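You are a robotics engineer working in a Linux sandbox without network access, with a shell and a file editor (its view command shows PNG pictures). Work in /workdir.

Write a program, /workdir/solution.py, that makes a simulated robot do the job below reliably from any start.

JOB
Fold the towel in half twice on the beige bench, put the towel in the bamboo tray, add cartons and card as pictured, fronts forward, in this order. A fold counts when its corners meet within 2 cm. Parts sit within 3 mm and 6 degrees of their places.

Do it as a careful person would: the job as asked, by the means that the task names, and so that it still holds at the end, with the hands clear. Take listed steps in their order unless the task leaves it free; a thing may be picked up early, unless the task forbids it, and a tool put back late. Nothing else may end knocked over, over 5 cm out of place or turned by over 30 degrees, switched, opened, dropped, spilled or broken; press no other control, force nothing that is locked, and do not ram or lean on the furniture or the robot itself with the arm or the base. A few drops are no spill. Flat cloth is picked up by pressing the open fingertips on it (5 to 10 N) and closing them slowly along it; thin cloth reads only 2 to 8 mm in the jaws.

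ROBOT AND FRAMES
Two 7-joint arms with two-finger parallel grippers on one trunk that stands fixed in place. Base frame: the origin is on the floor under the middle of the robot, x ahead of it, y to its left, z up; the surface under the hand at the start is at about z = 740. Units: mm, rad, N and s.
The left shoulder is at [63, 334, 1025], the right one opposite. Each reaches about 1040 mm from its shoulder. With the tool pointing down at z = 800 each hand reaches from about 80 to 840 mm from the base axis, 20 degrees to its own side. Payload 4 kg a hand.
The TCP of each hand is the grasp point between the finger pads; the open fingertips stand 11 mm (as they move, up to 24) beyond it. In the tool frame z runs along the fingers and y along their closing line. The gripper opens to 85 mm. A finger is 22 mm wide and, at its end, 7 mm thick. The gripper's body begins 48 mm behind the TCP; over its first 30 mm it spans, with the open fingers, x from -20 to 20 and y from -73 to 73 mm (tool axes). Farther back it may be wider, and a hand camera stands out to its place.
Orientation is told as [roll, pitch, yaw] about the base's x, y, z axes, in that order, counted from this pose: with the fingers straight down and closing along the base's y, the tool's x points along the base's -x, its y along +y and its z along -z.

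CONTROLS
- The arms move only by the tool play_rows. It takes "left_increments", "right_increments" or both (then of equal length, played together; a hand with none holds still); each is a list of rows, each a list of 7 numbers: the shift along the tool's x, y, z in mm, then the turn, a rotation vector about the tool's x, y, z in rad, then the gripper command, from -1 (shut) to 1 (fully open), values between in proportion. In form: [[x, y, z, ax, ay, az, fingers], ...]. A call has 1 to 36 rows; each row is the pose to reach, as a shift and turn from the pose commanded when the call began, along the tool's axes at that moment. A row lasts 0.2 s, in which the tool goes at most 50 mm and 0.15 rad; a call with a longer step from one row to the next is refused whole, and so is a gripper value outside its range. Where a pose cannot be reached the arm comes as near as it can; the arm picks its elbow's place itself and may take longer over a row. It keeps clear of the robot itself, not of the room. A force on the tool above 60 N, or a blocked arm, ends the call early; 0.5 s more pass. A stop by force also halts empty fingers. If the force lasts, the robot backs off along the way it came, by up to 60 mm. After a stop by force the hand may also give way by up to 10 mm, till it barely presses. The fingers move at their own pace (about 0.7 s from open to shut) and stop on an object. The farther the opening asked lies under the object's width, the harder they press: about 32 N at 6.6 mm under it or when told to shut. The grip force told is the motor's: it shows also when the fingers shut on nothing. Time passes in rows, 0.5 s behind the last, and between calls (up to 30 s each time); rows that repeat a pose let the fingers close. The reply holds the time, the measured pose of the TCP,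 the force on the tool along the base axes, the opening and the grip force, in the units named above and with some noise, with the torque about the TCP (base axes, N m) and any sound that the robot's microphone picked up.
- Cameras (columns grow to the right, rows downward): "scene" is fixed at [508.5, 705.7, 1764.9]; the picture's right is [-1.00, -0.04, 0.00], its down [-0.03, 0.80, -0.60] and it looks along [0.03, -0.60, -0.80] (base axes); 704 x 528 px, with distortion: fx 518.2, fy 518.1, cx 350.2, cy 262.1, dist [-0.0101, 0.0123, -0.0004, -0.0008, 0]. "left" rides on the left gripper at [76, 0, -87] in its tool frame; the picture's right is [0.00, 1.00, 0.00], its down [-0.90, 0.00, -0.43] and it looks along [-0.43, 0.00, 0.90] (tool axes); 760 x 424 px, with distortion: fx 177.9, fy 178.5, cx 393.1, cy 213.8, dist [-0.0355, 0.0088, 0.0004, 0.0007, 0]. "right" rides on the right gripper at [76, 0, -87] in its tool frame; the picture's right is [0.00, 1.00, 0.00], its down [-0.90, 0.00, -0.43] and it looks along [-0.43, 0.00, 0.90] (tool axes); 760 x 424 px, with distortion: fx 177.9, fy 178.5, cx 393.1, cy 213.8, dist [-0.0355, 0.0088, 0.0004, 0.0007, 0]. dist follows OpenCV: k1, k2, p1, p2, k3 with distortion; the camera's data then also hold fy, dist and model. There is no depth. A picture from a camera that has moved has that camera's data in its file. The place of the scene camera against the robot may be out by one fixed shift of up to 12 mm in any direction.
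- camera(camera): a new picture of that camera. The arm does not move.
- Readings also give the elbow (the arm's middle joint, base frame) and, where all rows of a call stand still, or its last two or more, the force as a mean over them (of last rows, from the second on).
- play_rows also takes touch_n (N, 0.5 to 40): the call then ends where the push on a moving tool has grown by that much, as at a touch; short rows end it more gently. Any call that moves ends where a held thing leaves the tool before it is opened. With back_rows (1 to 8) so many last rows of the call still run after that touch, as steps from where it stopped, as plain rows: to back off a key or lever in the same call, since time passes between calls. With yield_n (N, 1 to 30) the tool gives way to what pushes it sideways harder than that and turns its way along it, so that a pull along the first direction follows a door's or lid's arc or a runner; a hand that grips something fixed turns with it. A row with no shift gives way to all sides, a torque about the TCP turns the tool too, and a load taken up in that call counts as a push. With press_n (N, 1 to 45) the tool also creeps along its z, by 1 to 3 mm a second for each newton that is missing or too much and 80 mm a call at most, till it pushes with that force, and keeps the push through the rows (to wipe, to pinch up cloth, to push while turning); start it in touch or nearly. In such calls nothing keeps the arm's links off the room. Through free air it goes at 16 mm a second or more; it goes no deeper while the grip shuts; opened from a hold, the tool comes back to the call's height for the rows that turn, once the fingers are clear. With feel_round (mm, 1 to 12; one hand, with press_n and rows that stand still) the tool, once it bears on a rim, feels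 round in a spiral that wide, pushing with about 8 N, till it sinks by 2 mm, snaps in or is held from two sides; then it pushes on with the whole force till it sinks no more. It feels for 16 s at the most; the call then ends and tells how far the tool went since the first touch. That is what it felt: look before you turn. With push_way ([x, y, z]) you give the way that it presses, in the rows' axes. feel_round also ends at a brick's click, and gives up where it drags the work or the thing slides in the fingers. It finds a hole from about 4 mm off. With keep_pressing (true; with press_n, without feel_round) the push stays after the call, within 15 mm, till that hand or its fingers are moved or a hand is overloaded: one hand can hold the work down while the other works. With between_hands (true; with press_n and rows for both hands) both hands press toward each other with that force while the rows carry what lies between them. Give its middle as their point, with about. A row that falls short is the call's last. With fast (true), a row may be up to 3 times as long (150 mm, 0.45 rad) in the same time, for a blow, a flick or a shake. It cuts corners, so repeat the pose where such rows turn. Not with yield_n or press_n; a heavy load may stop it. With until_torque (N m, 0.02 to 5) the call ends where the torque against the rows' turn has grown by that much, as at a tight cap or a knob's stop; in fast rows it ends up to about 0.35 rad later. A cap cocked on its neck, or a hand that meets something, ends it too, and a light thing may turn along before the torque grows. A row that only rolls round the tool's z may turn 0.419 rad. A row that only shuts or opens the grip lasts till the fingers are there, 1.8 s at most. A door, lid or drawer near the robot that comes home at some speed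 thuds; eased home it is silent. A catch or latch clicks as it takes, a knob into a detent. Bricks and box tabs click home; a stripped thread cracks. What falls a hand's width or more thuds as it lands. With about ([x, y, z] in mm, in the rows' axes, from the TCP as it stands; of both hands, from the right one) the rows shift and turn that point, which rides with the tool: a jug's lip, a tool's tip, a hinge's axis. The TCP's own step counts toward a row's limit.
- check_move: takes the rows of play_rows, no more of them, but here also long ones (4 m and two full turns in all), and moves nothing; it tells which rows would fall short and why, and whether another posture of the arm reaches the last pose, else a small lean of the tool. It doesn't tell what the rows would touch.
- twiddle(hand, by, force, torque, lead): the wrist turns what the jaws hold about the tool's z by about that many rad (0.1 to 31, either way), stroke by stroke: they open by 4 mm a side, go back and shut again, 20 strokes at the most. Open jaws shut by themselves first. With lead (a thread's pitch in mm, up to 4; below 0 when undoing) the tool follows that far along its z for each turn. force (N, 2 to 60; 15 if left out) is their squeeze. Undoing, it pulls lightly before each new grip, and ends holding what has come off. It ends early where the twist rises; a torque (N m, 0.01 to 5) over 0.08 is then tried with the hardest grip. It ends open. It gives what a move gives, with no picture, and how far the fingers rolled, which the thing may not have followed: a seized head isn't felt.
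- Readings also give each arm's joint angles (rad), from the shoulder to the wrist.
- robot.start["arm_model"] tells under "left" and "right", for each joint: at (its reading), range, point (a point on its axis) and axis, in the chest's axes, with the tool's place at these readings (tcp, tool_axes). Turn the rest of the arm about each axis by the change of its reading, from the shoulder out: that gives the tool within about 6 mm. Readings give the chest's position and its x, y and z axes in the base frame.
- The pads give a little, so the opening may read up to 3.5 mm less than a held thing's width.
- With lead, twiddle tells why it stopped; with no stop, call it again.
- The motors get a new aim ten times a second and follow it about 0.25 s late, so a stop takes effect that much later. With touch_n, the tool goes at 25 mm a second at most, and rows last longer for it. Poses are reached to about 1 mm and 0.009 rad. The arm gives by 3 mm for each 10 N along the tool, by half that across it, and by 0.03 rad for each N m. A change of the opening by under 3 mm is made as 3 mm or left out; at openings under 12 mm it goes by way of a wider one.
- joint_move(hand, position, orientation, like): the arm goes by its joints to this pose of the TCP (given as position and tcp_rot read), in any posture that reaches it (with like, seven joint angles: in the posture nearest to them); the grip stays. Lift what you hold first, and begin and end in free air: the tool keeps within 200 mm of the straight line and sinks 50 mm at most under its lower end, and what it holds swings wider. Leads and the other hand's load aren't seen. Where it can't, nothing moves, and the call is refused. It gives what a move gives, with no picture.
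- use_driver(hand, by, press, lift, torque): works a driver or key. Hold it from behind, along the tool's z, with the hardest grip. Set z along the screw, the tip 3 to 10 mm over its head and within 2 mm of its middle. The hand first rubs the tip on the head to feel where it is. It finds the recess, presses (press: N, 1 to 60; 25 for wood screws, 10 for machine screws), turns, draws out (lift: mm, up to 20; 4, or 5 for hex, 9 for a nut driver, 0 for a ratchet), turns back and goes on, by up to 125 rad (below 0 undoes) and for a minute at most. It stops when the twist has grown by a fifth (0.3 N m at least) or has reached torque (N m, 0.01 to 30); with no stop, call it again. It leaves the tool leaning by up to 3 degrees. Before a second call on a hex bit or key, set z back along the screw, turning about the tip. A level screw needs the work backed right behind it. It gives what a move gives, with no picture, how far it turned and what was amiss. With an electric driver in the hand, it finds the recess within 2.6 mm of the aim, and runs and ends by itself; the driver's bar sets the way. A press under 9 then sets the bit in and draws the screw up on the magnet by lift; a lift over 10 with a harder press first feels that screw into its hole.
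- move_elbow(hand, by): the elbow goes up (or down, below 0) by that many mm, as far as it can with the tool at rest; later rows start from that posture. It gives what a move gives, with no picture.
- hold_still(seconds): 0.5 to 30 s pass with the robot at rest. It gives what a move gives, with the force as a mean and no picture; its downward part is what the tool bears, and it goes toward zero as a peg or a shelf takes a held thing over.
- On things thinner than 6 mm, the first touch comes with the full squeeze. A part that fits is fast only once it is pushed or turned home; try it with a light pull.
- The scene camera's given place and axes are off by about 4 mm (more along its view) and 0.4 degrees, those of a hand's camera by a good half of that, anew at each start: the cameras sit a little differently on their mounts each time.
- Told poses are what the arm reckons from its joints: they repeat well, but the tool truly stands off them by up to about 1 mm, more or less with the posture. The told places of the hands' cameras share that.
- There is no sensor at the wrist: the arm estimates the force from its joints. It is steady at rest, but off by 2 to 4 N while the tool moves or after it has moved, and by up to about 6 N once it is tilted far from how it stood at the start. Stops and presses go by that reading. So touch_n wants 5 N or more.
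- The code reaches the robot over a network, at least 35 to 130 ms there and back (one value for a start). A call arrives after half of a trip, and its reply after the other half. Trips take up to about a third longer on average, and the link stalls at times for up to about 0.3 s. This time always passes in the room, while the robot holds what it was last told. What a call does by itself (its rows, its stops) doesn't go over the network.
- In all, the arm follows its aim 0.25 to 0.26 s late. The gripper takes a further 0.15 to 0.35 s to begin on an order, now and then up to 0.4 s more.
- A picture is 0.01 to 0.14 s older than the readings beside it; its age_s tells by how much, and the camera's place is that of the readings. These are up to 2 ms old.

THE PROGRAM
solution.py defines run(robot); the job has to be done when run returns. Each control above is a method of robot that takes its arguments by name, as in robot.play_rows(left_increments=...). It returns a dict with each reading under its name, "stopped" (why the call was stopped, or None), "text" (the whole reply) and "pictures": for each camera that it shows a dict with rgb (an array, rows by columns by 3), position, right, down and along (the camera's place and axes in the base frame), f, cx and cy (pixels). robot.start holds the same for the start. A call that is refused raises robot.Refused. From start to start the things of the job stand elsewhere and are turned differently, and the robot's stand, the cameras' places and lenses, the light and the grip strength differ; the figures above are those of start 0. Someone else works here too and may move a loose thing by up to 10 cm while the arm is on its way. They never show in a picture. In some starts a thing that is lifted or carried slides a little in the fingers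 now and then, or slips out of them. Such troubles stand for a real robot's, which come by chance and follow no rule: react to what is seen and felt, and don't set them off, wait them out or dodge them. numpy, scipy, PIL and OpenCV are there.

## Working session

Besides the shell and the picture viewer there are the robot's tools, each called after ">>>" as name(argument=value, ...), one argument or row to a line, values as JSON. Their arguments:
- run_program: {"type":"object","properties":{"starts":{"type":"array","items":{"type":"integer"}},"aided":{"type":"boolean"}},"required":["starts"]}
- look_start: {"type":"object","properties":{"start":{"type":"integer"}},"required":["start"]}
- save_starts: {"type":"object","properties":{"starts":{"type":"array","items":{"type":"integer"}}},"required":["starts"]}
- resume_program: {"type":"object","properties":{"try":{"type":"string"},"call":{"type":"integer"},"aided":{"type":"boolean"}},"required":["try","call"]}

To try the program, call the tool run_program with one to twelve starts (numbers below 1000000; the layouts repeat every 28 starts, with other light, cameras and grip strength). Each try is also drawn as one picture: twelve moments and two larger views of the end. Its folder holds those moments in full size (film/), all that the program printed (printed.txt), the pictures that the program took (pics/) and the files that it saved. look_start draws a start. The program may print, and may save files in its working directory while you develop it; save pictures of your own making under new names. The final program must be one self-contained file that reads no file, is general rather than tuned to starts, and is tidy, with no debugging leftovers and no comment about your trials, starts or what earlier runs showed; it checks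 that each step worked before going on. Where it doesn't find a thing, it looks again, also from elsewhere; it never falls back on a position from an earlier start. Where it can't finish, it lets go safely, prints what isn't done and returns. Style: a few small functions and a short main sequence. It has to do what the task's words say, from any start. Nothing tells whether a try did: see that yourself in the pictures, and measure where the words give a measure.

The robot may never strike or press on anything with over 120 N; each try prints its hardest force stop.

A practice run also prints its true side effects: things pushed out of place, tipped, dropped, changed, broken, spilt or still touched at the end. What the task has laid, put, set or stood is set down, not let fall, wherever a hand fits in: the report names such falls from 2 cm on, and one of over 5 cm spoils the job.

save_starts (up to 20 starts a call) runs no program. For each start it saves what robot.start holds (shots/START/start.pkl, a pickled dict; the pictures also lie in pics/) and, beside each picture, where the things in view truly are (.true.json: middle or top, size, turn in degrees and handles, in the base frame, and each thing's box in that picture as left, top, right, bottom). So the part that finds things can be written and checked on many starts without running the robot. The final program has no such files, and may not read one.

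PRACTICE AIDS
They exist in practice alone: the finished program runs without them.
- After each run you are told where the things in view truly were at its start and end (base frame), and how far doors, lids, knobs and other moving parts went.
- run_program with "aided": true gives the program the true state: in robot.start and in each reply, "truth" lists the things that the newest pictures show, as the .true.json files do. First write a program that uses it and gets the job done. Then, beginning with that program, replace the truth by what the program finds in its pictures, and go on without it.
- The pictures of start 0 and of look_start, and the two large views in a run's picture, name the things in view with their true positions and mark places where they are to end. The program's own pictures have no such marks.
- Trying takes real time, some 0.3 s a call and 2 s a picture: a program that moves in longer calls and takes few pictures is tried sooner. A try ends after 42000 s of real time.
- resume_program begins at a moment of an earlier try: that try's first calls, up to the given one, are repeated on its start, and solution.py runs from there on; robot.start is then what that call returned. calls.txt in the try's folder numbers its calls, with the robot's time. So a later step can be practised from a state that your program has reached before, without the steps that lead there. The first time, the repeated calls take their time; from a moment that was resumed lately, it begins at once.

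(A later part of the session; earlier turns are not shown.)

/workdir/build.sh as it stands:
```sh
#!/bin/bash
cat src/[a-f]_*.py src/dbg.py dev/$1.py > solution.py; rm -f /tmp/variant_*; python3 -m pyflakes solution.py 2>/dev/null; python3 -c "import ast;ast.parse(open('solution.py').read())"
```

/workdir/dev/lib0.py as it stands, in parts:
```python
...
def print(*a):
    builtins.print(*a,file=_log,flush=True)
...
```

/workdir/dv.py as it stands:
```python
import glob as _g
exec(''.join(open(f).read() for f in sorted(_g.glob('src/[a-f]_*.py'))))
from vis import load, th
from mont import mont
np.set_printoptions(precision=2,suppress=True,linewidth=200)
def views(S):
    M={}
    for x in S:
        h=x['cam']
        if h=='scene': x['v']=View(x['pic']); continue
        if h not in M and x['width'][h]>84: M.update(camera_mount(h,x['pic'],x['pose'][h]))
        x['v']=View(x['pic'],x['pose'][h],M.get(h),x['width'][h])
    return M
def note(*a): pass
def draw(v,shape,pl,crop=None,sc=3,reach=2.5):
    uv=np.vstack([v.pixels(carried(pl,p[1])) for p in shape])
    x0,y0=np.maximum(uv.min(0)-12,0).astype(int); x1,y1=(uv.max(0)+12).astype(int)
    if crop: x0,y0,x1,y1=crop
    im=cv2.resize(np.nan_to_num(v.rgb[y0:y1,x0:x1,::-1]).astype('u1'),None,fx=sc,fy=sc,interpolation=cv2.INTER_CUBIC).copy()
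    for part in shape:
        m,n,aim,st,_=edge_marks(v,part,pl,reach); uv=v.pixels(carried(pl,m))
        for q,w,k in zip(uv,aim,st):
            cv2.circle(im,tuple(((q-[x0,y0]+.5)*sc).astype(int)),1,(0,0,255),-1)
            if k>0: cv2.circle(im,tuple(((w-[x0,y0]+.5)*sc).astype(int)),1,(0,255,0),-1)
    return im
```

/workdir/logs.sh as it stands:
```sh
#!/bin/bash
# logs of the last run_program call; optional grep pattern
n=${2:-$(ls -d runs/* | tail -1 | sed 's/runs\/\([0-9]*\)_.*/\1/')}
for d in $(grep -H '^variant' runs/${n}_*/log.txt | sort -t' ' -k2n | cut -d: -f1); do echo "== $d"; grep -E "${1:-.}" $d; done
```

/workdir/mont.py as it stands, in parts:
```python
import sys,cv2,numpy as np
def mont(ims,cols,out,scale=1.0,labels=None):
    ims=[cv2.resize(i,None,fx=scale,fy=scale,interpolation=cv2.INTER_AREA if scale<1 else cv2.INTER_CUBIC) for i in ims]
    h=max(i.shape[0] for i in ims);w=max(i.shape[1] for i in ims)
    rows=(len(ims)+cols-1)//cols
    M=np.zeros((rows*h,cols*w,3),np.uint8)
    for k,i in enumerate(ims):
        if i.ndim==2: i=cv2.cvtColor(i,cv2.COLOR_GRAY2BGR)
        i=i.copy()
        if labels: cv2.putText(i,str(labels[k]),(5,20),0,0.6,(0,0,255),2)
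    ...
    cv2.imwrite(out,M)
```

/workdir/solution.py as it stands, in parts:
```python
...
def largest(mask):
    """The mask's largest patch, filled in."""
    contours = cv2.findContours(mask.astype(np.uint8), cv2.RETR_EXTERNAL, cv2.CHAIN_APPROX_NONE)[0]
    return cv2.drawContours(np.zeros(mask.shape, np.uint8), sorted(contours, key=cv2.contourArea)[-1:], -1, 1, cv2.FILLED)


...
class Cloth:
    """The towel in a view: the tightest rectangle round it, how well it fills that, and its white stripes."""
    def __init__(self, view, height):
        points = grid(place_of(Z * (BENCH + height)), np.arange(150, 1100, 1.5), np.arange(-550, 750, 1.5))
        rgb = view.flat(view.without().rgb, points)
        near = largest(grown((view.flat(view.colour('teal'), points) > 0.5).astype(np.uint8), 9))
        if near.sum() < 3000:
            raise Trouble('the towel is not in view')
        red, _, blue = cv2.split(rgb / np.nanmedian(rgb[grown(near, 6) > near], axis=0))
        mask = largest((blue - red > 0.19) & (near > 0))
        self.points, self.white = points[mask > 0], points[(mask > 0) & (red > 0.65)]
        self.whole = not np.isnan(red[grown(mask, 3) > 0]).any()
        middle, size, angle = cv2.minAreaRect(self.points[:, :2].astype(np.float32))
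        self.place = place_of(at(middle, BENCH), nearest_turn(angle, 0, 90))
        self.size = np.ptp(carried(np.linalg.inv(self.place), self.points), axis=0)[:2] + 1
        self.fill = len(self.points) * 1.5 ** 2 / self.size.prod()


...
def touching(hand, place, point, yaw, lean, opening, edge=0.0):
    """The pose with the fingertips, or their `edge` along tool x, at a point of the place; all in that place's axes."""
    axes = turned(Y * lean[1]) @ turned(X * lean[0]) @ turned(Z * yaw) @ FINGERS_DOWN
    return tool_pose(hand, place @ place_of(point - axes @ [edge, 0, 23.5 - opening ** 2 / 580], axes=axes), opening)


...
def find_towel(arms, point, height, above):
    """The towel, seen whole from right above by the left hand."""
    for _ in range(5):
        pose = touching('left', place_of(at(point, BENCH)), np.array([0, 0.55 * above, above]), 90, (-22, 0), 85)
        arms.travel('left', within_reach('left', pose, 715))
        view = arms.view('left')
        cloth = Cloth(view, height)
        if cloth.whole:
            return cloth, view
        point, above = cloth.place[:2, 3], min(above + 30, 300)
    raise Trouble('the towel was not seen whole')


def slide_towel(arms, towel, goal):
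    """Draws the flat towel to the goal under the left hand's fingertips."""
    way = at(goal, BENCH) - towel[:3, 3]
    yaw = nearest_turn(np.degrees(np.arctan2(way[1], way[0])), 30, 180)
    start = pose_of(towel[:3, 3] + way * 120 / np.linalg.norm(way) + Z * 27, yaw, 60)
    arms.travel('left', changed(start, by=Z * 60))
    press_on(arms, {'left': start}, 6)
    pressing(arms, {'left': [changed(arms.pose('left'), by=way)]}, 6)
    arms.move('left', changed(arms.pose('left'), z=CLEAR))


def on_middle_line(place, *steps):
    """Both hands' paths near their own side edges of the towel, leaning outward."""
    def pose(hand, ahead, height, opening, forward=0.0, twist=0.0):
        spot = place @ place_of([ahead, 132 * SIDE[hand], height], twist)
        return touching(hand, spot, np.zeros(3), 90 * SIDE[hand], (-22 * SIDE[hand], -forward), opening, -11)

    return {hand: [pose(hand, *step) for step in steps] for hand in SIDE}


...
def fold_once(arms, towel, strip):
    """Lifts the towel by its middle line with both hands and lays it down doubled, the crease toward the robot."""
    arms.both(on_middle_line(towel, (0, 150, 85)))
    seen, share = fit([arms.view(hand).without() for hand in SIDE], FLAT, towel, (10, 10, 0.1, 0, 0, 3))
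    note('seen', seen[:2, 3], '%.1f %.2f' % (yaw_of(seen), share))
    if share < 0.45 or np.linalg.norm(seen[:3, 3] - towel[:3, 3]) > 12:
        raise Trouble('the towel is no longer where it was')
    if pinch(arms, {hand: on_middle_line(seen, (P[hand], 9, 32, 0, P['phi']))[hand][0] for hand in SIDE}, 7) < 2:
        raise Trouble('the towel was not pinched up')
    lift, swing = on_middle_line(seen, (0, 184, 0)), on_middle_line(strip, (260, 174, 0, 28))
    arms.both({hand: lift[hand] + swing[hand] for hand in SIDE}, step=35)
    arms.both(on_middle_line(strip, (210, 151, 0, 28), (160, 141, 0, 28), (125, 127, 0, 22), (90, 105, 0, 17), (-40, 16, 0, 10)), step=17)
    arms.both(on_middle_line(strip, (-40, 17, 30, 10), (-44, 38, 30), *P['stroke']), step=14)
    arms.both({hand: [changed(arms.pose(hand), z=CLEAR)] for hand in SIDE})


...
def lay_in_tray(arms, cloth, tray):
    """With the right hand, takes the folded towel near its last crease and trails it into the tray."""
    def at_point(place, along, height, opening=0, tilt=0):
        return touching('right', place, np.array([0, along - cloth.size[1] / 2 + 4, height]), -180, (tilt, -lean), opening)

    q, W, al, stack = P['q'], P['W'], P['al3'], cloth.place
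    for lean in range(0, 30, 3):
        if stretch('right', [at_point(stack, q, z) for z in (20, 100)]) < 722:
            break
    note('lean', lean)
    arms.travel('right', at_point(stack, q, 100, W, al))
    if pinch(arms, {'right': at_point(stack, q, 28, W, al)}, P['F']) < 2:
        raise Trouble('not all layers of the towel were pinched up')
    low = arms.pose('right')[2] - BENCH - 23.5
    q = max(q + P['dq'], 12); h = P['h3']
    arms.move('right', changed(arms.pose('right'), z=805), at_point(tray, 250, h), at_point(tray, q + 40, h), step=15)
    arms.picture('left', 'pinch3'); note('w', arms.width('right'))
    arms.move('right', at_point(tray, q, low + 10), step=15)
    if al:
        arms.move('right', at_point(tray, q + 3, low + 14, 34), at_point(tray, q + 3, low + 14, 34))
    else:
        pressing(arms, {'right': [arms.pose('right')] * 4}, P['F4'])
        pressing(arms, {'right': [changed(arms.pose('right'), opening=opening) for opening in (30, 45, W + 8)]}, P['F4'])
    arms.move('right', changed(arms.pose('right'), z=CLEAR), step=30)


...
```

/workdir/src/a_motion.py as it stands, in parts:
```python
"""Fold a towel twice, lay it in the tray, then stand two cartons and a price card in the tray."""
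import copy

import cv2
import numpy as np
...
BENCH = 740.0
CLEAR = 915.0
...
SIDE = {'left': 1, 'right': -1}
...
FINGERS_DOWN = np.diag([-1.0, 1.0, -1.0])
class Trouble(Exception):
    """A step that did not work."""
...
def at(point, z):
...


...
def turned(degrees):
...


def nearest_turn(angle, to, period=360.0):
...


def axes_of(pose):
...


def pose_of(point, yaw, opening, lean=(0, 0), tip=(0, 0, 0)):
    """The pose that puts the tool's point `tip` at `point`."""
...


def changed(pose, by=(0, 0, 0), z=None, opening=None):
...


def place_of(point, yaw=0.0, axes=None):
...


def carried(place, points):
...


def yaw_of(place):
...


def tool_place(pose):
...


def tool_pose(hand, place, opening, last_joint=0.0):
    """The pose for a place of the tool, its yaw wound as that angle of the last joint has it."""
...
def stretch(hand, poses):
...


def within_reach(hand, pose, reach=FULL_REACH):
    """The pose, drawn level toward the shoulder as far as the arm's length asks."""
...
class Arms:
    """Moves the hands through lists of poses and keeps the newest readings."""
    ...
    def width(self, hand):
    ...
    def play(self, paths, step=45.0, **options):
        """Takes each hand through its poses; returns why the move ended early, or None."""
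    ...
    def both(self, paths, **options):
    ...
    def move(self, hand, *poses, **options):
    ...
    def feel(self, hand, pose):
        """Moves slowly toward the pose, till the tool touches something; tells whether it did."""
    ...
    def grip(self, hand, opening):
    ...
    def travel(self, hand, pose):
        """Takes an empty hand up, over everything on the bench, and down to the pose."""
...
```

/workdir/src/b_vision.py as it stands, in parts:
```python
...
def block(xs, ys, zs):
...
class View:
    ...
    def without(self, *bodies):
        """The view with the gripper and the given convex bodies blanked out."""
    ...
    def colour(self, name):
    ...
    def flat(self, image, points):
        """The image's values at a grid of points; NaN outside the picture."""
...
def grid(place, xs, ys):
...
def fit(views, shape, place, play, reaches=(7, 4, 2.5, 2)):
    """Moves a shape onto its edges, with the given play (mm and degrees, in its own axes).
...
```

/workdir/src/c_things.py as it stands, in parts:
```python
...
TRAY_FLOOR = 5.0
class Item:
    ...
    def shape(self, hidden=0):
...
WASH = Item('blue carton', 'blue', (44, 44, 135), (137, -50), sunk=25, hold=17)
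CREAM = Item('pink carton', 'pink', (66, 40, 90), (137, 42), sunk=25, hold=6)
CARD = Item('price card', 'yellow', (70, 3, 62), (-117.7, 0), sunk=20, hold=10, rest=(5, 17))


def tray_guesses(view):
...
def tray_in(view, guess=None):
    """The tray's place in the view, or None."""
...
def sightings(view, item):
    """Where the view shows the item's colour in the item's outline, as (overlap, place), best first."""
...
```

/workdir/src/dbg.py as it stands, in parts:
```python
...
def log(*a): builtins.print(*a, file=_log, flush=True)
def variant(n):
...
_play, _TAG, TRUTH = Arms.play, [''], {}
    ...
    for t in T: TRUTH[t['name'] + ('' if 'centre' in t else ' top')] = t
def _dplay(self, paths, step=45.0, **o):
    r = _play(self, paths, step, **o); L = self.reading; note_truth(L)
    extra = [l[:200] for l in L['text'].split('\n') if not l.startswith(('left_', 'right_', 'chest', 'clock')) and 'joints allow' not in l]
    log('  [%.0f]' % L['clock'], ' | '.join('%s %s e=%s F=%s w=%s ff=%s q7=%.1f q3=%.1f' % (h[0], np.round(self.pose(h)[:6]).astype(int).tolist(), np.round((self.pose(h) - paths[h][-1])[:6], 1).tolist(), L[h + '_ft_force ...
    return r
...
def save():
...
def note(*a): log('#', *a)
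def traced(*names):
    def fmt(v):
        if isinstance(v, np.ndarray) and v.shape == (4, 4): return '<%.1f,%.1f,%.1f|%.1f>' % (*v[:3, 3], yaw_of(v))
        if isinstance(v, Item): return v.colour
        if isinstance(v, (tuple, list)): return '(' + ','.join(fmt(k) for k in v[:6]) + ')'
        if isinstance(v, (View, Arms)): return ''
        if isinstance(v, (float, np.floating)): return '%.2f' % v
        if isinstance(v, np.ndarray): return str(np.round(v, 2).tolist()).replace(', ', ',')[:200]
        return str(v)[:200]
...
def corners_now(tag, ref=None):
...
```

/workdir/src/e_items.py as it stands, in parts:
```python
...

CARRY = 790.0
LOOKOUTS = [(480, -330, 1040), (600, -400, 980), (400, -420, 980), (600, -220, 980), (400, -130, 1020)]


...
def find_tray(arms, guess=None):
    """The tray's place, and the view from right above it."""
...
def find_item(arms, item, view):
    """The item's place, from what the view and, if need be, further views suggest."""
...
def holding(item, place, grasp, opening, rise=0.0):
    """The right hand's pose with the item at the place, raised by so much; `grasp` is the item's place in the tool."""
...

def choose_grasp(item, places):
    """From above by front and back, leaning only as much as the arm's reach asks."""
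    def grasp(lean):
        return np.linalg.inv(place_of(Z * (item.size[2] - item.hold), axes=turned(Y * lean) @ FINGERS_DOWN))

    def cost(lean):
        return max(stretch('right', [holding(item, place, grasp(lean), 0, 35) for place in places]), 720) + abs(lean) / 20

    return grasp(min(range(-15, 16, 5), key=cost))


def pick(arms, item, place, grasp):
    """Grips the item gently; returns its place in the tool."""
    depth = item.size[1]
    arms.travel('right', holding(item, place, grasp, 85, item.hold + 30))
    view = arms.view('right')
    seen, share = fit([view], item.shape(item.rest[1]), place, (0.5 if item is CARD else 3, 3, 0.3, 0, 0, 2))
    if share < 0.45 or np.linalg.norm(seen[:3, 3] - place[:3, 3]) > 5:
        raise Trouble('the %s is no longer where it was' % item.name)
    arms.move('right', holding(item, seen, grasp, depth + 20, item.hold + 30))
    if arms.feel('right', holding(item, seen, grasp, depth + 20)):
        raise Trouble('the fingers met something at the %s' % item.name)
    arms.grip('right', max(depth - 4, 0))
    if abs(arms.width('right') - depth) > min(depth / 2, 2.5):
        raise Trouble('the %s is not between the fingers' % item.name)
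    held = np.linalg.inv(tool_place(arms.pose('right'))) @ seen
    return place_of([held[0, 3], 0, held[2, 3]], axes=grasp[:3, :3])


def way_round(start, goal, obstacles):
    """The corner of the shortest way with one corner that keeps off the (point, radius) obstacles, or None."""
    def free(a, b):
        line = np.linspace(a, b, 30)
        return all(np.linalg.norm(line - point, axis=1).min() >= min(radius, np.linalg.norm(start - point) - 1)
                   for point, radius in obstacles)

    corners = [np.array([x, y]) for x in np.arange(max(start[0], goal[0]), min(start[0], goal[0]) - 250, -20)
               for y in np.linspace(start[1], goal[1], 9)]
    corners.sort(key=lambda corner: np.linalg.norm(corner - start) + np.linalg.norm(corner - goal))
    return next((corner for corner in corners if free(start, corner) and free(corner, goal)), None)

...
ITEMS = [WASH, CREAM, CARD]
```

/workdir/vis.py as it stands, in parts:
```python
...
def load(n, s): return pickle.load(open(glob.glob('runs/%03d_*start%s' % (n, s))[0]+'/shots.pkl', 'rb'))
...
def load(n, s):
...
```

```bash
cd /workdir; cp src/d_towel.py dev/d_towel_v4.py; cp src/e_items.py dev/e_items_v1.py; cat > src/d_towel.py <<'E'


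# ---------------------------------------------------------------- finding the towel
# The towel's origin is its middle on the bench, x the way that runs most nearly ahead.

FLAT = [('teal', block((-158.5, 158.5), (-157, 157), (0, 5)), True)]
FAR_LEFT_EDGES = [('teal', np.array([[-100, 0, 10], [-8, 0, 10], [0, -8, 10], [0, -90, 10]]), False)]
TOWEL_LOOKOUTS = [(520, 200), (450, 420), (650, 300), (650, 50), (450, 0), (520, 200)]
# By the number of folds: the height of its outline, from how high it is looked at, and the outline's size.
LAYERED = [(5, 260, (320, 320)), (8, 170, (165, 327)), (15, 150, (166, 166))]


def largest(mask):
    """The mask's largest patch, filled in."""
    contours = cv2.findContours(mask.astype(np.uint8), cv2.RETR_EXTERNAL, cv2.CHAIN_APPROX_NONE)[0]
    return cv2.drawContours(np.zeros(mask.shape, np.uint8), sorted(contours, key=cv2.contourArea)[-1:], -1, 1, cv2.FILLED)


def grown(mask, pixels):
    return cv2.dilate(mask, cv2.getStructuringElement(cv2.MORPH_ELLIPSE, (2 * pixels + 1,) * 2))


def towel_in(view, height):
    """The tightest rectangle round the towel in the view, or None."""
    points = grid(place_of(Z * (BENCH + height)), np.arange(150, 1100, 1.5), np.arange(-550, 750, 1.5))
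    rgb = view.flat(view.without().rgb, points)
    near = largest(grown((view.flat(view.colour('teal'), points) > 0.5).astype(np.uint8), 9))
    red, _, blue = cv2.split(rgb / np.median(np.nan_to_num(rgb[grown(near, 6) > near], nan=150), axis=0)) if near.any() else np.zeros((3, 1))
    mask = largest((blue - red > 0.19) & (near > 0))
    if mask.sum() < 2000:
        return None
    points = points[mask > 0]
    middle, _, angle = cv2.minAreaRect(points[:, :2].astype(np.float32))
    place = place_of(at(middle, BENCH), nearest_turn(angle, 0, 90))
    return Cloth(place, np.ptp(carried(np.linalg.inv(place), points), axis=0)[:2] + 1, not np.isnan(red[grown(mask, 3) > 0]).any(), view)


def find_towel(arms, point, folds):
    """The towel, seen whole from right above by the left hand."""
    height, above, _ = LAYERED[folds]
    for elsewhere in TOWEL_LOOKOUTS:
        pose = touching('left', place_of(at(point, BENCH)), (0, 0.55 * above, above), 90, (-22, 0), 85)
        arms.travel('left', within_reach('left', pose, 715))
        cloth = towel_in(arms.view('left'), height)
        if cloth is not None and cloth.whole:
            return cloth
        point, above = elsewhere if cloth is None else cloth.place[:2, 3], min(above + 30, 300)
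    raise Trouble('the towel was not found')


def far_left_corner(view, guess):
    corner, share = fit([view.without()], FAR_LEFT_EDGES, guess, (15, 15, 0.1, 0, 0, 3), (24, 12, 6, 4, 3))
    return corner if share > 0.5 else guess


def lies_in(view, tray):
    """Whether the view shows the towel in its compartment and none of it on the rim."""
    across = np.arange(-110.0, 111)
    teal = view.flat(view.colour('teal'), grid(tray @ place_of(Z * 27), across, across)) > 0.5
    rim = np.maximum(np.abs(across[:, None]), np.abs(across)) > 102
    return teal[~rim].mean() > 0.4 and teal[rim].mean() < 0.02


# ---------------------------------------------------------------- folding the towel and laying it in the tray

PARKED = {'left': pose_of([400, 540, 1020], 90, 85), 'right': pose_of([340, -540, 1020], -90, 85)}


def touching(hand, place, point, yaw, lean, opening, edge=0.0):
    """The pose with the fingertips, or their `edge` along tool x, at a point of the place; all in that place's axes."""
    axes = turned(Y * lean[1]) @ turned(X * lean[0]) @ turned(Z * yaw) @ FINGERS_DOWN
    return tool_pose(hand, place @ place_of(point - axes @ [edge, 0, 23.5 - opening ** 2 / 580], axes=axes), opening)


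def pressing(arms, hands, force, openings=None, way=(0, 0, 0)):
    """Presses the fingertips down while they go through the openings or along the way."""
    down = np.mean([-axes_of(arms.pose(hand))[2] for hand in hands], axis=0)
    arms.both({hand: [changed(arms.pose(hand), way, opening=opening) for opening in openings or [None] * 5] for hand in hands},
              press_n=force, push_way=down.tolist(), step=10)


def press_on(arms, poses, force):
    arms.both({hand: [pose] for hand, pose in poses.items()})
    for _ in range(3):
        pressing(arms, poses, force)
        if all(arms.reading[hand + '_ft_force'][2] > 0.7 * force for hand in poses):
            return


def spread(arms, hands, opening):
    """Lets pinched cloth go, smoothing it with the opening fingertips, and lifts the hands off."""
    pressing(arms, hands, 4)
    pressing(arms, hands, 4, [30, (30 + opening) / 2, opening])
    arms.both({hand: [changed(arms.pose(hand), z=CLEAR)] for hand in hands}, step=30)


def pinch(arms, poses, force, thickness):
    """Presses the open fingertips on the cloth and closes them along it; tells whether they lift at least that thickness."""
    press_on(arms, poses, force)
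    wide = max(pose[6] for pose in poses.values())
    pressing(arms, poses, force, [*np.linspace(wide, 14, int(np.ceil((wide - 14) / 9)) + 1)[1:], 0, 0])
    for _ in range(3):
        if max(map(arms.width, poses)) > 26:
            pressing(arms, poses, force / 2)
    held = {hand: arms.pose(hand) for hand in poses}
    lost = arms.play({hand: [changed(pose, by=Z * 22)] for hand, pose in held.items()}, step=11)
    if not lost and min(map(arms.width, poses)) >= thickness:
        return True
    arms.both({hand: [changed(pose, by=Z * 4)] for hand, pose in held.items()}, step=11)
    spread(arms, poses, wide + 8)
    return False


def slide_towel(arms, towel, goal):
    """Draws the flat towel to the goal under the left hand's fingertips."""
    way = at(goal, BENCH) - towel[:3, 3]
    yaw = nearest_turn(np.degrees(np.arctan2(way[1], way[0])), 30, 180)
    start = pose_of(towel[:3, 3] + way * 120 / np.linalg.norm(way) + Z * 27, yaw, 60)
    arms.travel('left', changed(start, by=Z * 60))
    press_on(arms, {'left': start}, 6)
    pressing(arms, ['left'], 6, [None], way)
    arms.move('left', changed(arms.pose('left'), z=CLEAR))


def on_middle_line(place, *steps):
    """Both hands' paths near their own side edges of the towel, leaning outward."""
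    def pose(hand, ahead, height, opening, forward=0.0, twist=0.0):
        spot = place @ place_of([ahead, 132 * SIDE[hand], height], twist)
        return touching(hand, spot, np.zeros(3), 90 * SIDE[hand], (-22 * SIDE[hand], -forward), opening, -11)

    return {hand: [pose(hand, *step) for step in steps] for hand in SIDE}


def strip_place(tray):
    """Where the towel is to lie after its first fold: beside the tray, in reach of both hands."""
    x = np.clip(tray[0, 3] - 60, 415, 560)
    return place_of([x, max(tray[1, 3] + 170, 16, 554 - np.sqrt(705 ** 2 - (x - 33) ** 2)) + 157, BENCH])


def fold_once(arms, cloth, tray):
    """Lifts the towel by its middle line with both hands and lays it down doubled; tells whether it did.

    The twisted pinch leaves the upper layer 8 mm to the left, which the second fold takes back."""
    towel = fit([cloth.view.without()], FLAT, cloth.place, (10, 10, 0.1, 0, 0, 3))[0]
    if max(stretch(hand, path) for hand, path in on_middle_line(towel, (0, 9, 32), (0, 184, 0)).items()) > 720:
        slide_towel(arms, towel, tray[:2, 3] + [40, 350])
        return False
    arms.both(on_middle_line(towel, (0, 150, 85)))
    seen, share = fit([arms.view(hand).without() for hand in SIDE], FLAT, towel, (10, 10, 0.1, 0, 0, 3))
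    if share < 0.45 or np.linalg.norm(seen[:3, 3] - towel[:3, 3]) > 12:
        return False
    if not pinch(arms, {hand: on_middle_line(seen, (1 + 2 * SIDE[hand], 9, 32, 0, -22))[hand][0] for hand in SIDE}, 7, 1.5):
        return False
    strip = strip_place(tray)
    lift, swing = on_middle_line(seen, (0, 184, 0)), on_middle_line(strip, (260, 174, 0, 28))
    arms.both({hand: lift[hand] + swing[hand] for hand in SIDE}, step=35)
    arms.both(on_middle_line(strip, (210, 151, 0, 28), (160, 141, 0, 28), (125, 127, 0, 22), (90, 105, 0, 17), (-40, 16, 0, 10)), step=17)
    arms.both(on_middle_line(strip, (-40, 17, 30, 10), (-44, 38, 30)), step=14)
    arms.both({hand: [changed(arms.pose(hand), z=CLEAR)] for hand in SIDE})
    return True


def fold_again(arms, cloth, _):
    """With the left hand, turns the strip's right end over onto its left end; tells whether it did."""
    def on_strip(along, height, lean, opening=0):
        return touching('left', corner, np.array([-81.5, along, height]), 180, (lean, 0), opening)

    def arc(turns):
        return [on_strip(start + (end - start) * (1 - np.cos(turn)) / 2, 8 + 20 * turn / np.pi + 124 * np.sin(turn),
                         8 - 33 * min(1, turn / 2.2)) for turn in turns * np.pi / 30]

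    start, end = 9 - cloth.size[1], -43
    corner = place_of(far_left_corner(cloth.view, cloth.place @ place_of(at(cloth.size / 2, 0)))[:3, 3], yaw_of(cloth.place))
    arms.travel('left', on_strip(start, 110, 8, 40))
    if not pinch(arms, {'left': on_strip(start, 15, 8, 40)}, 18, 2):
        return False
    arms.move('left', *arc(np.arange(3, 16)), step=15)
    corner = far_left_corner(arms.view('left'), corner @ place_of(-Y * 18))
    arms.move('left', *arc(np.arange(16, 31)), step=15)
    arms.move('left', *[on_strip(end + along, height, -25, 30) for along, height in ((8, 36), (8, 36), (55, 53), (55, 148))], step=15)
    return True


def fold_towel(arms, tray):
    """Folds the towel twice on the bench; returns it as last seen."""
    point, folds = tray[:2, 3] + [70, 370], 0
    for _ in range(9):
        cloth = find_towel(arms, point, folds)
        if folds and np.abs(cloth.size - LAYERED[folds][2]).max() > 15:
            raise Trouble('the corners of fold %d do not meet' % folds)
        if folds == 2:
            return cloth
        point = cloth.place[:2, 3]
        if (fold_once, fold_again)[folds](arms, cloth, tray):
            point, folds = point + [0, 65] if folds else strip_place(tray)[:2, 3] + [38, 0], folds + 1
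        arms.travel('right', changed(arms.pose('right'), by=Y * min(0, tray[1, 3] - 100 - arms.pose('right')[1]), z=980))
    raise Trouble('the towel was not pinched up')


def trail_in(arms, cloth, tray):
    """With the right hand, takes the folded towel near its last crease and trails it into the tray."""
    def near_crease(place, along, height, opening=0):
        return touching('right', place, np.array([0, along + 47 - cloth.size[1] / 2, height]), -180, (0, -lean), opening)

    for lean in range(0, 30, 3):
        if stretch('right', [near_crease(cloth.place, 0, height) for height in (20, 100)]) < 722:
            break
    arms.move('left', pose_of([cloth.place[0, 3] - 35, max(cloth.place[1, 3] + 160, 420), 960], 90, 85, (-40, 0)))
    arms.travel('right', near_crease(cloth.place, 0, 100, 62))
    if pinch(arms, {'right': near_crease(cloth.place, 0, 28, 62)}, 18, 13):
        arms.move('right', near_crease(cloth.place, 0, 45), near_crease(tray, 205, 72), step=15)
        seen = tray_in(arms.view('right').without(), tray)
        tray = tray if seen is None or np.linalg.norm(seen[:3, 3] - tray[:3, 3]) < 8 else seen
        arms.move('right', near_crease(tray, 40, 72), near_crease(tray, 0, 22), step=15)
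        spread(arms, ['right'], 70)


def stow_towel(arms, cloth, tray):
    """Puts the folded towel in the tray; returns the tray's place."""
    for _ in range(4):
        trail_in(arms, cloth, tray)
        tray, view = find_tray(arms, tray)
        if lies_in(view, tray):
            arms.move('left', PARKED['left'])
            return tray
        arms.travel('right', PARKED['right'])
        cloth = find_towel(arms, cloth.place[:2, 3], 2)
    raise Trouble('the towel does not lie in the tray')
E
grep -h -A3 '> pinch = 1[5-9]' runs/026_*/log.txt | grep ' r ' | cut -c1-60 | head -4; grep -h -B1 '> pinch = 1[5-9]' runs/026_*/log.txt | grep ' r ' | cut -c1-50 | head -8;  grep -h 'in tray' -B12 runs/026_start2/log.txt | cut -c1-150;  grep -h -A1 '> pinch = [2-5]' runs/026_*/log.txt | grep -o 'w=[0-9.]*' | tr '\n' ' '
```

```text
  [89] r [421,-151,827,-180,-1,1] e=[-2.2,-4.6,-8.5,-0.0,-0.
  [100] r [613,-202,820,-180,-1,-26] e=[-4.3,-5.7,-11.0,0.1,
  [87] r [422,-103,825,-180,-1,1] e=[-1.2,-3.7,-10.2,0.1,-0.
  [89] r [469,-151,829,-180,-1,1] e=[-2.7,-4.5,-6.8,-0.3,-1.
  [83] r [453,212,774,-182,1,-1] e=[2.2,1.8,9.5,-0
  [92] r [589,272,775,-180,1,-28] e=[1.3,2.8,6.2,0
  [81] r [452,257,775,-179,1,-1] e=[1.8,1.6,6.7,-0
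  [83] r [449,207,774,-180,1,-1] e=[1.0,1.9,8.0,0.
  [109] r [454,199,774,-181,1,-1] e=[1.9,1.8,12.1,
  [110] r [541,227,775,-180,1,-9] e=[0.8,1.6,6.6,0
  [93] r [495,202,774,-180,1,0] e=[1.5,0.3,6.4,-0.
  [88] r [447,212,775,-183,1,-1] e=[0.5,1.6,8.8,0.
> pinch = 18.00
  [117] r [565,-251,826,-180,-1,-9] e=[-2.9,-3.4,-8.9,-0.0,-0.9,0.2] F=[0.0,0.6,0.2] w=16.7 ff=25.8 q7=0.3 q3=0.6 []  
  pic 12 left pinch3
# w 16.7
  [119] r [568,-288,787,-180,0,-9] e=[0.3,-0.4,2.4,-0.1,0.2,0.0] F=[0.1,2.5,4.4] w=16.7 ff=26.5 q7=0.4 q3=0.5 []  
  [120] r [568,-288,787,-180,0,-9] e=[0.1,0.1,0.1,0.0,0.0,0.0] F=[0.1,1.8,4.3] w=16.7 ff=26.3 q7=0.4 q3=0.5 ['press_n', 'push_way']  
  [122] r [568,-288,783,-180,0,-9] e=[0.0,0.0,-3.5,-0.0,-0.1,0.2] F=[0.4,1.1,1.7] w=68.0 ff=0.0 q7=0.4 q3=0.5 ['press_n', 'push_way']  
  [124] r [567,-288,914,-180,0,-9] e=[-0.9,-0.5,-1.1,0.0,0.0,0.0] F=[0.1,1.3,0.6] w=68.0 ff=0.1 q7=0.3 q3=0.6 []  
  [128] r [592,-311,970,-90,0,0] e=[0.3,0.7,0.3,-0.0,-0.4,-0.2] F=[0.1,1.2,0.3] w=85.3 ff=0.1 q7=1.6 q3=0.2 []  
  pic 13 right view:lookout
cloth [ 572.2 -255.2] 0.0 [188.5 182.5] 0.96 True
GAP tray 16 rel [[0, 0, 8], [-3, 14, 30], [1, 14, 19], [5, 15, 12]] top 777.0
# in tray [ 1.2 -3.1] 0.2 moved [-0.7 -0.1]
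w=2.0 w=2.8 w=3.6 w=3.9 w=2.9 w=3.1 w=4.3 w=4.3 w=4.1 w=4.4 w=3.8 w=4.5 w=2.0 w=4.0 w=2.7 w=4.1 w=3.3 w=4.4 w=4.8 w=4.3 w=3.2 w=4.3 w=3.2 w=2.9 
```

```bash
cd /workdir; python3 - <<'E'
s=open('src/d_towel.py').read()
a=s.index("    red, _, blue = cv2.split(rgb / np.median"); b=s.index("def find_towel")
s=s[:a]+'''    if near.sum() < 3000:
        return None
    red, _, blue = cv2.split(rgb / np.nanmedian(rgb[grown(near, 6) > near], axis=0))
    mask = largest((blue - red > 0.19) & (near > 0))
    middle, _, angle = cv2.minAreaRect(points[mask > 0][:, :2].astype(np.float32))
    place = place_of(at(middle, BENCH), nearest_turn(angle, 0, 90))
    size = np.ptp(carried(np.linalg.inv(place), points[mask > 0]), axis=0)[:2] + 1
    return Cloth(place, size, not np.isnan(red[grown(mask, 3) > 0]).any(), view)


'''+s[b:]
s=s.replace("FLAT = [(","Cloth = namedtuple('Cloth', 'place size whole view')\nFLAT = [(",1)
s=s.replace("        arms.travel('right', changed(arms.pose('right'), by=Y * min(0, tray[1, 3] - 100 - arms.pose('right')[1]), z=980))\n","        arms.travel('right', PARKED['right'])\n")
s=s.replace("tray = tray if seen is None or np.linalg.norm(seen[:3, 3] - tray[:3, 3]) < 8 else seen","tray = tray if seen is None else seen").replace("near_crease(tray, 0, 22)","near_crease(tray, 0, 21)").replace("7, 1.5):","7, 1):")
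open('src/d_towel.py','w').write(s)
s=open('src/a_motion.py').read()
s=s.replace("import copy\n","import copy\nfrom collections import namedtuple\n")
open('src/a_motion.py','w').write(s)
E
cat > t_h.py <<'E'
exec(open('dv.py').read())
import glob,re
for run in (24,25,26):
  for f in sorted(glob.glob('runs/%03d_*/log.txt'%run)):
    s=int(re.search(r'start(\d+)',f).group(1)); S=load(run,s); views(S)
    if S[-1]['cam']!='right' or len(S)<9: continue
    view=S[-1]['v']; tray=tray_in(view.without())
    across = np.arange(-110.0, 111)
    teal = view.flat(view.colour('teal'), grid(tray @ place_of(Z * 27), across, across)) > 0.5
    rim = np.maximum(np.abs(across[:, None]), np.abs(across)) > 102
    print(run,s,'%.2f %.3f'%(teal[~rim].mean(),teal[rim].mean()),end=' | ')
E
python3 t_h.py
```

```text
24 11 0.52 0.000 | 24 12 0.53 0.143 | 24 13 0.52 0.121 | 24 16 0.53 0.000 | 24 17 0.57 0.000 | 24 18 0.57 0.000 | 24 19 0.57 0.000 | 24 20 0.52 0.000 | 24 21 0.54 0.000 | 24 23 0.51 0.011 | 24 24 0.53 0.000 | 24 25 0.52 0.000 | 25 0 0.54 0.000 | 25 1 0.51 0.000 | 25 10 0.56 0.000 | 25 11 0.52 0.000 | 25 12 0.53 0.000 | 25 3 0.56 0.000 | 25 5 0.53 0.000 | 25 6 0.52 0.000 | 25 7 0.56 0.000 | 25 8 0.55 0.000 | 25 9 0.55 0.000 | 26 1 0.54 0.000 | 26 13 0.53 0.000 | 26 15 0.53 0.000 | 26 16 0.52 0.000 | 26 17 0.54 0.000 | 26 18 0.53 0.000 | 26 19 0.55 0.000 | 26 2 0.54 0.000 | 26 20 0.52 0.000 | 26 21 0.54 0.000 | 26 3 0.56 0.000 | 26 4 0.53 0.000 | 
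```

```bash
cd /workdir; ls shots | tr '\n' ' '; ls shots/1 shots/1/pics | head; cat > t_h.py <<'E'
import json,glob,numpy as np,re
from vis import *
lay={}
for f in glob.glob('shots/*/**/*.true.json',recursive=True)+glob.glob('start0/**/*.true.json',recursive=True):
    m=re.search(r'shots/(\d+)',f); s=int(m.group(1))%28 if m else 0
    T=json.load(open(f)); T=T['things'] if isinstance(T,dict) else T
    for t in T:
        if 'centre' in t: lay.setdefault(s,{}).setdefault(t['name'],t)
for f in glob.glob('runs/02[3-6]_*/shots.pkl'):
    s=int(re.search(r'start(\d+)',f).group(1))%28
    for x in pickle.load(open(f,'rb'))[:8]:
        T=x['truth']; T=T['things'] if isinstance(T,dict) else T
        for t in T or []:
            if 'centre' in t: lay.setdefault(s,{}).setdefault(t['name'],t)
print(sorted({n for L in lay.values() for n in L}))
for n in ('leaflet','header card','price card rest'): print(next({k:v for k,v in L[n].items() if k!='box'} for L in lay.values() if n in L))
for s in sorted(lay):
    L=lay[s]
    if 'leaflet' not in L: print(s,'?',end=' | '); continue
    l=L['leaflet']; a=np.radians(l['yaw']); R=np.array([[np.cos(a),np.sin(a)],[-np.sin(a),np.cos(a)]])
    d=lambda p:np.linalg.norm(np.maximum(np.abs(R@(np.array(p[:2])-l['centre'][:2]))-np.array(l['size'][:2])/2,0))
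    print(s,[int(d(L[n]['centre'])) for n in ('large wash carton','small cream carton') if n in L],int(d(np.array(L['bamboo tray']['centre'])+[116,42,0])),end=' | ')
E
python3 t_h.py
```

```text
0 1 10 11 12 13 14 15 16 17 18 19 2 20 21 22 23 24 25 26 27 28 29 3 30 31 32 33 34 35 36 37 38 39 4 5 6 7 8 9 shots/1:
pics
start.pkl

shots/1/pics:
000_left.json
000_left.png
000_left.true.json
000_right.json
000_right.png
['bamboo tray', 'card rest', 'header card', 'lane divider', 'large wash carton', 'leaflet', 'new bud box', 'price card', 'price card rest', 'small cream carton', 'towel']
{'name': 'leaflet', 'centre': [934.0, -172.0, 873.0], 'size': [420.0, 193.0, 265.0], 'yaw': -79.0, 'tilt': 0, 'foot_top_z': [740.0, 1005.0]}
{'name': 'header card', 'centre': [715.0, -689.0, 841.0], 'size': [200.0, 4.0, 190.0], 'yaw': 0.0, 'tilt': 1, 'foot_top_z': [746.0, 936.0]}
{'name': 'price card rest', 'centre': [388.0, -424.0, 751.0], 'size': [90.0, 40.0, 22.0], 'yaw': 162.0, 'tilt': 0, 'foot_top_z': [740.0, 762.0]}
0 [297, 167] 176 | 1 [324, 95] 212 | 2 [484, 373] 230 | 3 [366, 215] 228 | 4 [274, 142] 186 | 5 ? | 6 [421, 145] 162 | 7 [231, 367] 221 | 8 [285, 139] 201 | 9 [131, 257] 153 | 10 [217, 127] 207 | 11 [348, 90] 192 | 12 [277, 157] 147 | 13 [312, 137] 227 | 14 ? | 15 [246, 152] 182 | 16 [315, 164] 235 | 17 [257, 341] 182 | 18 [236, 141] 162 | 19 [424, 251] 185 | 20 ? | 21 [330, 87] 212 | 22 ? | 23 [150, 305] 183 | 24 [328, 231] 163 | 25 [232, 71] 167 | 26 ? | 27 [180, 135] 176 | 
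```

```bash
cd /workdir; python3 - <<'E'
s=open('src/e_items.py').read()
a=s.index('def choose_grasp(')
s=s[:a]+'''def choose_grasp(item, places):
    """From above by front and back, leaning only as much as the arm's reach asks."""
    def grasp(lean):
        return np.linalg.inv(place_of(Z * (item.size[2] - item.hold), axes=turned(Y * lean) @ FINGERS_DOWN))

    def cost(lean):
        return max(stretch('right', [holding(item, place, grasp(lean), 0, 45) for place in places]), 720) + abs(lean) / 20

    return grasp(min(range(-15, 16), key=cost))


def pick(arms, item, place, grasp):
    """Grips the item gently; returns its place in the tool."""
    depth = item.size[1]
    arms.travel('right', holding(item, place, grasp, 85, item.hold + 30))
    view = arms.view('right')
    seen, share = fit([view], item.shape(item.rest[1]), place, (0.5 if item is CARD else 3, 3, 0.3, 0, 0, 2))
    if share < 0.45 or np.linalg.norm(seen[:3, 3] - place[:3, 3]) > 5:
        raise Trouble('the %s is no longer where it was' % item.name)
    arms.move('right', holding(item, seen, grasp, depth + 20, item.hold + 30))
    if arms.feel('right', holding(item, seen, grasp, depth + 20)):
        raise Trouble('the fingers met something at the %s' % item.name)
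    arms.grip('right', max(depth - 4, 0))
    if not is_held(arms, item):
        raise Trouble('the %s is not between the fingers' % item.name)
    held = np.linalg.inv(tool_place(arms.pose('right'))) @ seen
    return place_of([held[0, 3], 0, held[2, 3]], axes=grasp[:3, :3])


def is_held(arms, item):
    depth = item.size[1]
    return arms.opening['right'] < depth and abs(arms.width('right') - depth) < min(depth / 2, 2.5)


def way_round(start, goal, obstacles):
    """The corner of the shortest way with one corner that keeps off the (point, radius) obstacles, or None."""
    def free(a, b):
        line = np.linspace(a, b, 30)
        return all(np.linalg.norm(line - point, axis=1).min() >= min(radius, np.linalg.norm(start - point) - 1)
                   for point, radius in obstacles)

    corners = [np.array([x, y]) for x in np.arange(max(start[0], goal[0]), min(start[0], goal[0]) - 250, -20)
               for y in np.linspace(start[1], goal[1], 9)]
    corners.sort(key=lambda corner: np.linalg.norm(corner - start) + np.linalg.norm(corner - goal))
    return next((corner for corner in corners if free(start, corner) and free(corner, goal)), None)


def carry(arms, item, grasp, goal, others):
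    """Lifts the held item and takes it to above the goal, round the other items or else over them."""
    now = arms.pose('right')
    start = (tool_place(now) @ grasp)[:3, 3]
    for foot in (CARRY, 822, 847, 897):
        corner = way_round(start[:2], goal[:2, 3], [(place[:2, 3], item.radius + other.radius + 12)
                                                    for other, place in others if place[2, 3] + other.size[2] + 10 > foot])
        if corner is not None:
            break
    lifted, over = changed(now, by=Z * (foot - start[2])), holding(item, goal, grasp, now[6], foot - goal[2, 3])
    arms.move('right', lifted, step=15)
    arms.move('right', np.array([*corner, *(lifted + over)[2:] / 2]), over, step=25)


def seen_in_hand(arms, view, item, grasp):
    """The item's place in the tool, as it may have slid; the camera sees the card edge on, and cannot tell."""
    if not is_held(arms, item):
        raise Trouble('the %s has slipped out' % item.name)
    if item is CARD:
        return grasp
    tool = tool_place(arms.pose('right'))
    seen, share = max((fit([view], item.shape(), tool @ place_of(Z * slide) @ grasp, (4, 0.7, 4, 0.2, 1.5, 0.3))
                       for slide in range(-8, 25, 4)), key=lambda each: each[1])
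    if share < 0.4:
        raise Trouble('the %s is not seen in the fingers' % item.name)
    return np.linalg.inv(tool) @ seen


def aim(arms, item, grasp, tray, seat):
    """Holds the item over a seat of the tray, by what the camera sees of both; returns grasp and tray as seen."""
    for _ in range(4):
        view = arms.view('right')
        held = seen_in_hand(arms, view, item, grasp)
        place = tool_place(arms.pose('right')) @ held
        tray = tray_in(view.without(carried(place, item.shape()[0][1])), tray)
        if tray is None:
            raise Trouble('the tray is no longer where it was')
        if np.linalg.norm((np.linalg.inv(tray @ seat) @ place)[:2, 3]) < 0.6:
            break
        arms.move('right', holding(item, tray @ seat, held, arms.opening['right'], CARRY - BENCH - TRAY_FLOOR), step=15)
    return held, tray


def insert(arms, item, grasp, tray):
    """Lowers the held item till it stands on the floor of its seat; returns the tray's place.

    It is in once its foot has sunk well under the rim, or under the highest point at which it was stopped."""
    rim = BENCH + TRAY_FLOOR + item.sunk
    for nudge in NUDGES:
        seat = place_of([*nudge, 0]) @ item.seat
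        held, tray = aim(arms, item, grasp, tray, seat)
        above = arms.pose('right')
        arms.feel('right', holding(item, tray @ seat, held, above[6], -8))
        foot = (tool_place(arms.pose('right')) @ seen_in_hand(arms, arms.view('right'), item, grasp))[2, 3]
        note('foot', foot)
        if foot < rim - 6:
            return tray
        rim = max(rim, foot)
        arms.move('right', above, step=15)
    raise Trouble('the %s does not go into its seat' % item.name)


def let_go(arms, item):
    arms.grip('right', item.size[1] + 20)
    arms.move('right', changed(arms.pose('right'), by=Z * (item.hold + 35)), step=20)


def is_seated(view, item, tray):
    seat = tray @ item.seat
    seen, share = fit([view], item.shape(item.sunk), seat, (4, 4, 2, 0, 0, 4))
    return share > 0.5 and np.linalg.norm(seen[:3, 3] - seat[:3, 3]) < 4


def find_rough(view, item):
    overlap, place = next(iter(sightings(view, item)), (0, None))
    return place if overlap > 0.3 else None


def add_item(arms, item, tray):
    """Stands one item in its seat; returns the tray's place."""
    why = 'the %s does not stay in its seat' % item.name
    for attempt in range(7):
        tray, view = find_tray(arms, tray)
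        if attempt and is_seated(view, item, tray):
            return tray
        place = find_item(arms, item, view)
        others = [(other, tray @ other.seat if ITEMS.index(other) < ITEMS.index(item) else find_rough(view, other))
                  for other in ITEMS if other is not item]
        others = [(other, where) for other, where in others if where is not None]
        grasp = choose_grasp(item, [place, tray @ item.seat])
        try:
            grasp = pick(arms, item, place, grasp)
            carry(arms, item, grasp, tray @ item.seat, others)
            tray = insert(arms, item, grasp, tray)
        except Trouble as trouble:
            why = trouble
            if is_held(arms, item):
                carry(arms, item, grasp, place, others)
                arms.feel('right', holding(item, place, grasp, arms.opening['right'], -4))
        let_go(arms, item)
    raise Trouble(why)
'''
s=s.replace("CARRY = 790.0\n","CARRY = 790.0\nNUDGES = [(0, 0), (0, 2), (0, -2), (1, 0), (-1, 0), (-5, 0), (0, 0), (0, 3.5), (0, -3.5), (1, 2), (-1, -2), (1, -2), (-1, 2)]\n")
open('src/e_items.py','w').write(s)
s=open('src/c_things.py').read()
s=s.replace("rest=(5, 17))\n","rest=(5, 17))\nITEMS = [WASH, CREAM, CARD]\n")
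open('src/c_things.py','w').write(s)
open('src/f_main.py','w').write('''

# ---------------------------------------------------------------- the job

def clear_hands(arms):
    """Opens the fingers where they are, then lifts the hands and parks them."""
    for hand in SIDE:
        arms.play({hand: [changed(arms.pose(hand), opening=max(arms.opening[hand], min(arms.width(hand) + 25, 85)))]})
        arms.play({hand: [changed(arms.pose(hand), z=max(arms.pose(hand)[2], 960)), PARKED[hand]]})


def run(robot):
    arms = Arms(robot)
    to_do = ['fold the towel twice', 'put the towel in the tray'] + ['add the ' + item.name for item in ITEMS]
    try:
        arms.move('left', PARKED['left'])
        tray = find_tray(arms)[0]
        cloth = fold_towel(arms, tray)
        to_do.pop(0)
        tray = stow_towel(arms, cloth, tray)
        to_do.pop(0)
        for item in ITEMS:
            tray = add_item(arms, item, tray)
            to_do.pop(0)
    except Trouble as trouble:
        print('Not done: %s (%s).' % ('; '.join(to_do), trouble))
    clear_hands(arms)
''')
s=open('src/dbg.py').read()
s=s.replace("def _dplay(self, paths, step=45.0, **o):\n    r = _play(self, paths, step, **o);","def _dplay(self, paths, step=45.0, **o):\n    r = _play(self, paths, step, **o);")
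s=s.replace("        if isinstance(v, Item): return v.colour","        if isinstance(v, Item): return v.colour\n        if isinstance(v, Cloth): return fmt(v.place) + str(np.round(v.size).tolist()).replace(', ', ',')")
s+='''
NAMES = {'blue': 'large wash carton', 'pink': 'small cream carton', 'yellow': 'price card'}
def true_rel(item):
    t, T = TRUTH.get(NAMES[item.colour]), TRUTH.get('bamboo tray')
    if not t or not T: return 'unknown'
    tray = place_of(np.array(T['centre'], float), T['yaw'] + 90) @ place_of([-21, 0, -15])
    return '%s yaw %s tilt %s' % (np.round(carried(np.linalg.inv(tray), t['centre']) - item.seat[:3, 3] - Z * item.size[2] / 2).astype(int).tolist(), t['yaw'], t.get('tilt'))
def after(name, f):
    g = globals()[name]
    def h(*a, **k):
        r = g(*a, **k); f(r, *a, **k); return r
    globals()[name] = h
def standard():
    traced('pinch', 'find_towel', 'far_left_corner', 'lies_in', 'slide_towel', 'find_tray', 'examine', 'pick', 'aim', 'insert', 'is_seated', 'way_round', 'carry', 'add_item', 'fold_towel', 'stow_towel', 'find_item')
    after('find_towel', lambda r, a, p, folds: folds and corners_now('fold%d' % folds))
    after('lies_in', lambda r, *a: corners_now('tray'))
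    after('aim', lambda r, a, item, *k: log('AIM', item.colour, true_rel(item)))
    after('is_seated', lambda r, v, item, t: log('SEAT', item.colour, r, true_rel(item)))
    after('examine', lambda r, a, item, p: log('  true', TRUTH.get(NAMES[item.colour], {}).get('centre'), TRUTH.get(NAMES[item.colour], {}).get('yaw')))
def guarded(f, robot):
    log('variant', variant(12))
    try: f(robot)
    except Exception: log('! CRASH', traceback.format_exc()); print('CRASH')
    finally: save()
'''
open('src/dbg.py','w').write(s)
open('dev/full.py','w').write('''standard()
_run = run
def run(robot): guarded(_run, robot)
''')
E
cat > g.sh <<'E'
#!/bin/bash
./logs.sh 'GAP|^!|Error|# par|# foot|AIM|SEAT|left the tool|> (pinch|lies_in) = False' $1 | sed -E "s/^  \[([0-9]*)\].*left the tool.*/SLIP@@\1/; s/top-bottom //; s/ at \[[^]]*\]//; s/, /,/g; s/rel \[\[0,0,[0-9]*\],//; s/\]\] top [0-9.]*/]/; s/ top [0-9.]*//; s/# foot ([0-9]*).*/f\1/; s/GAP ?//; s/\.0\b//g; s/ yaw -90//; s/ tilt 0//; s/AIM (.)[a-z]* /\1/; s/SEAT [a-z]* True /OK/; s/(right|left) \[/[/g; s/@@/_/; s/== runs\/[0-9]*_start([0-9]*).*/@\1/" | cut -c1-140 | tr '\n' ' ' | tr '@' '\n'; echo
E
./build.sh full
```

```text
(no output)
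```

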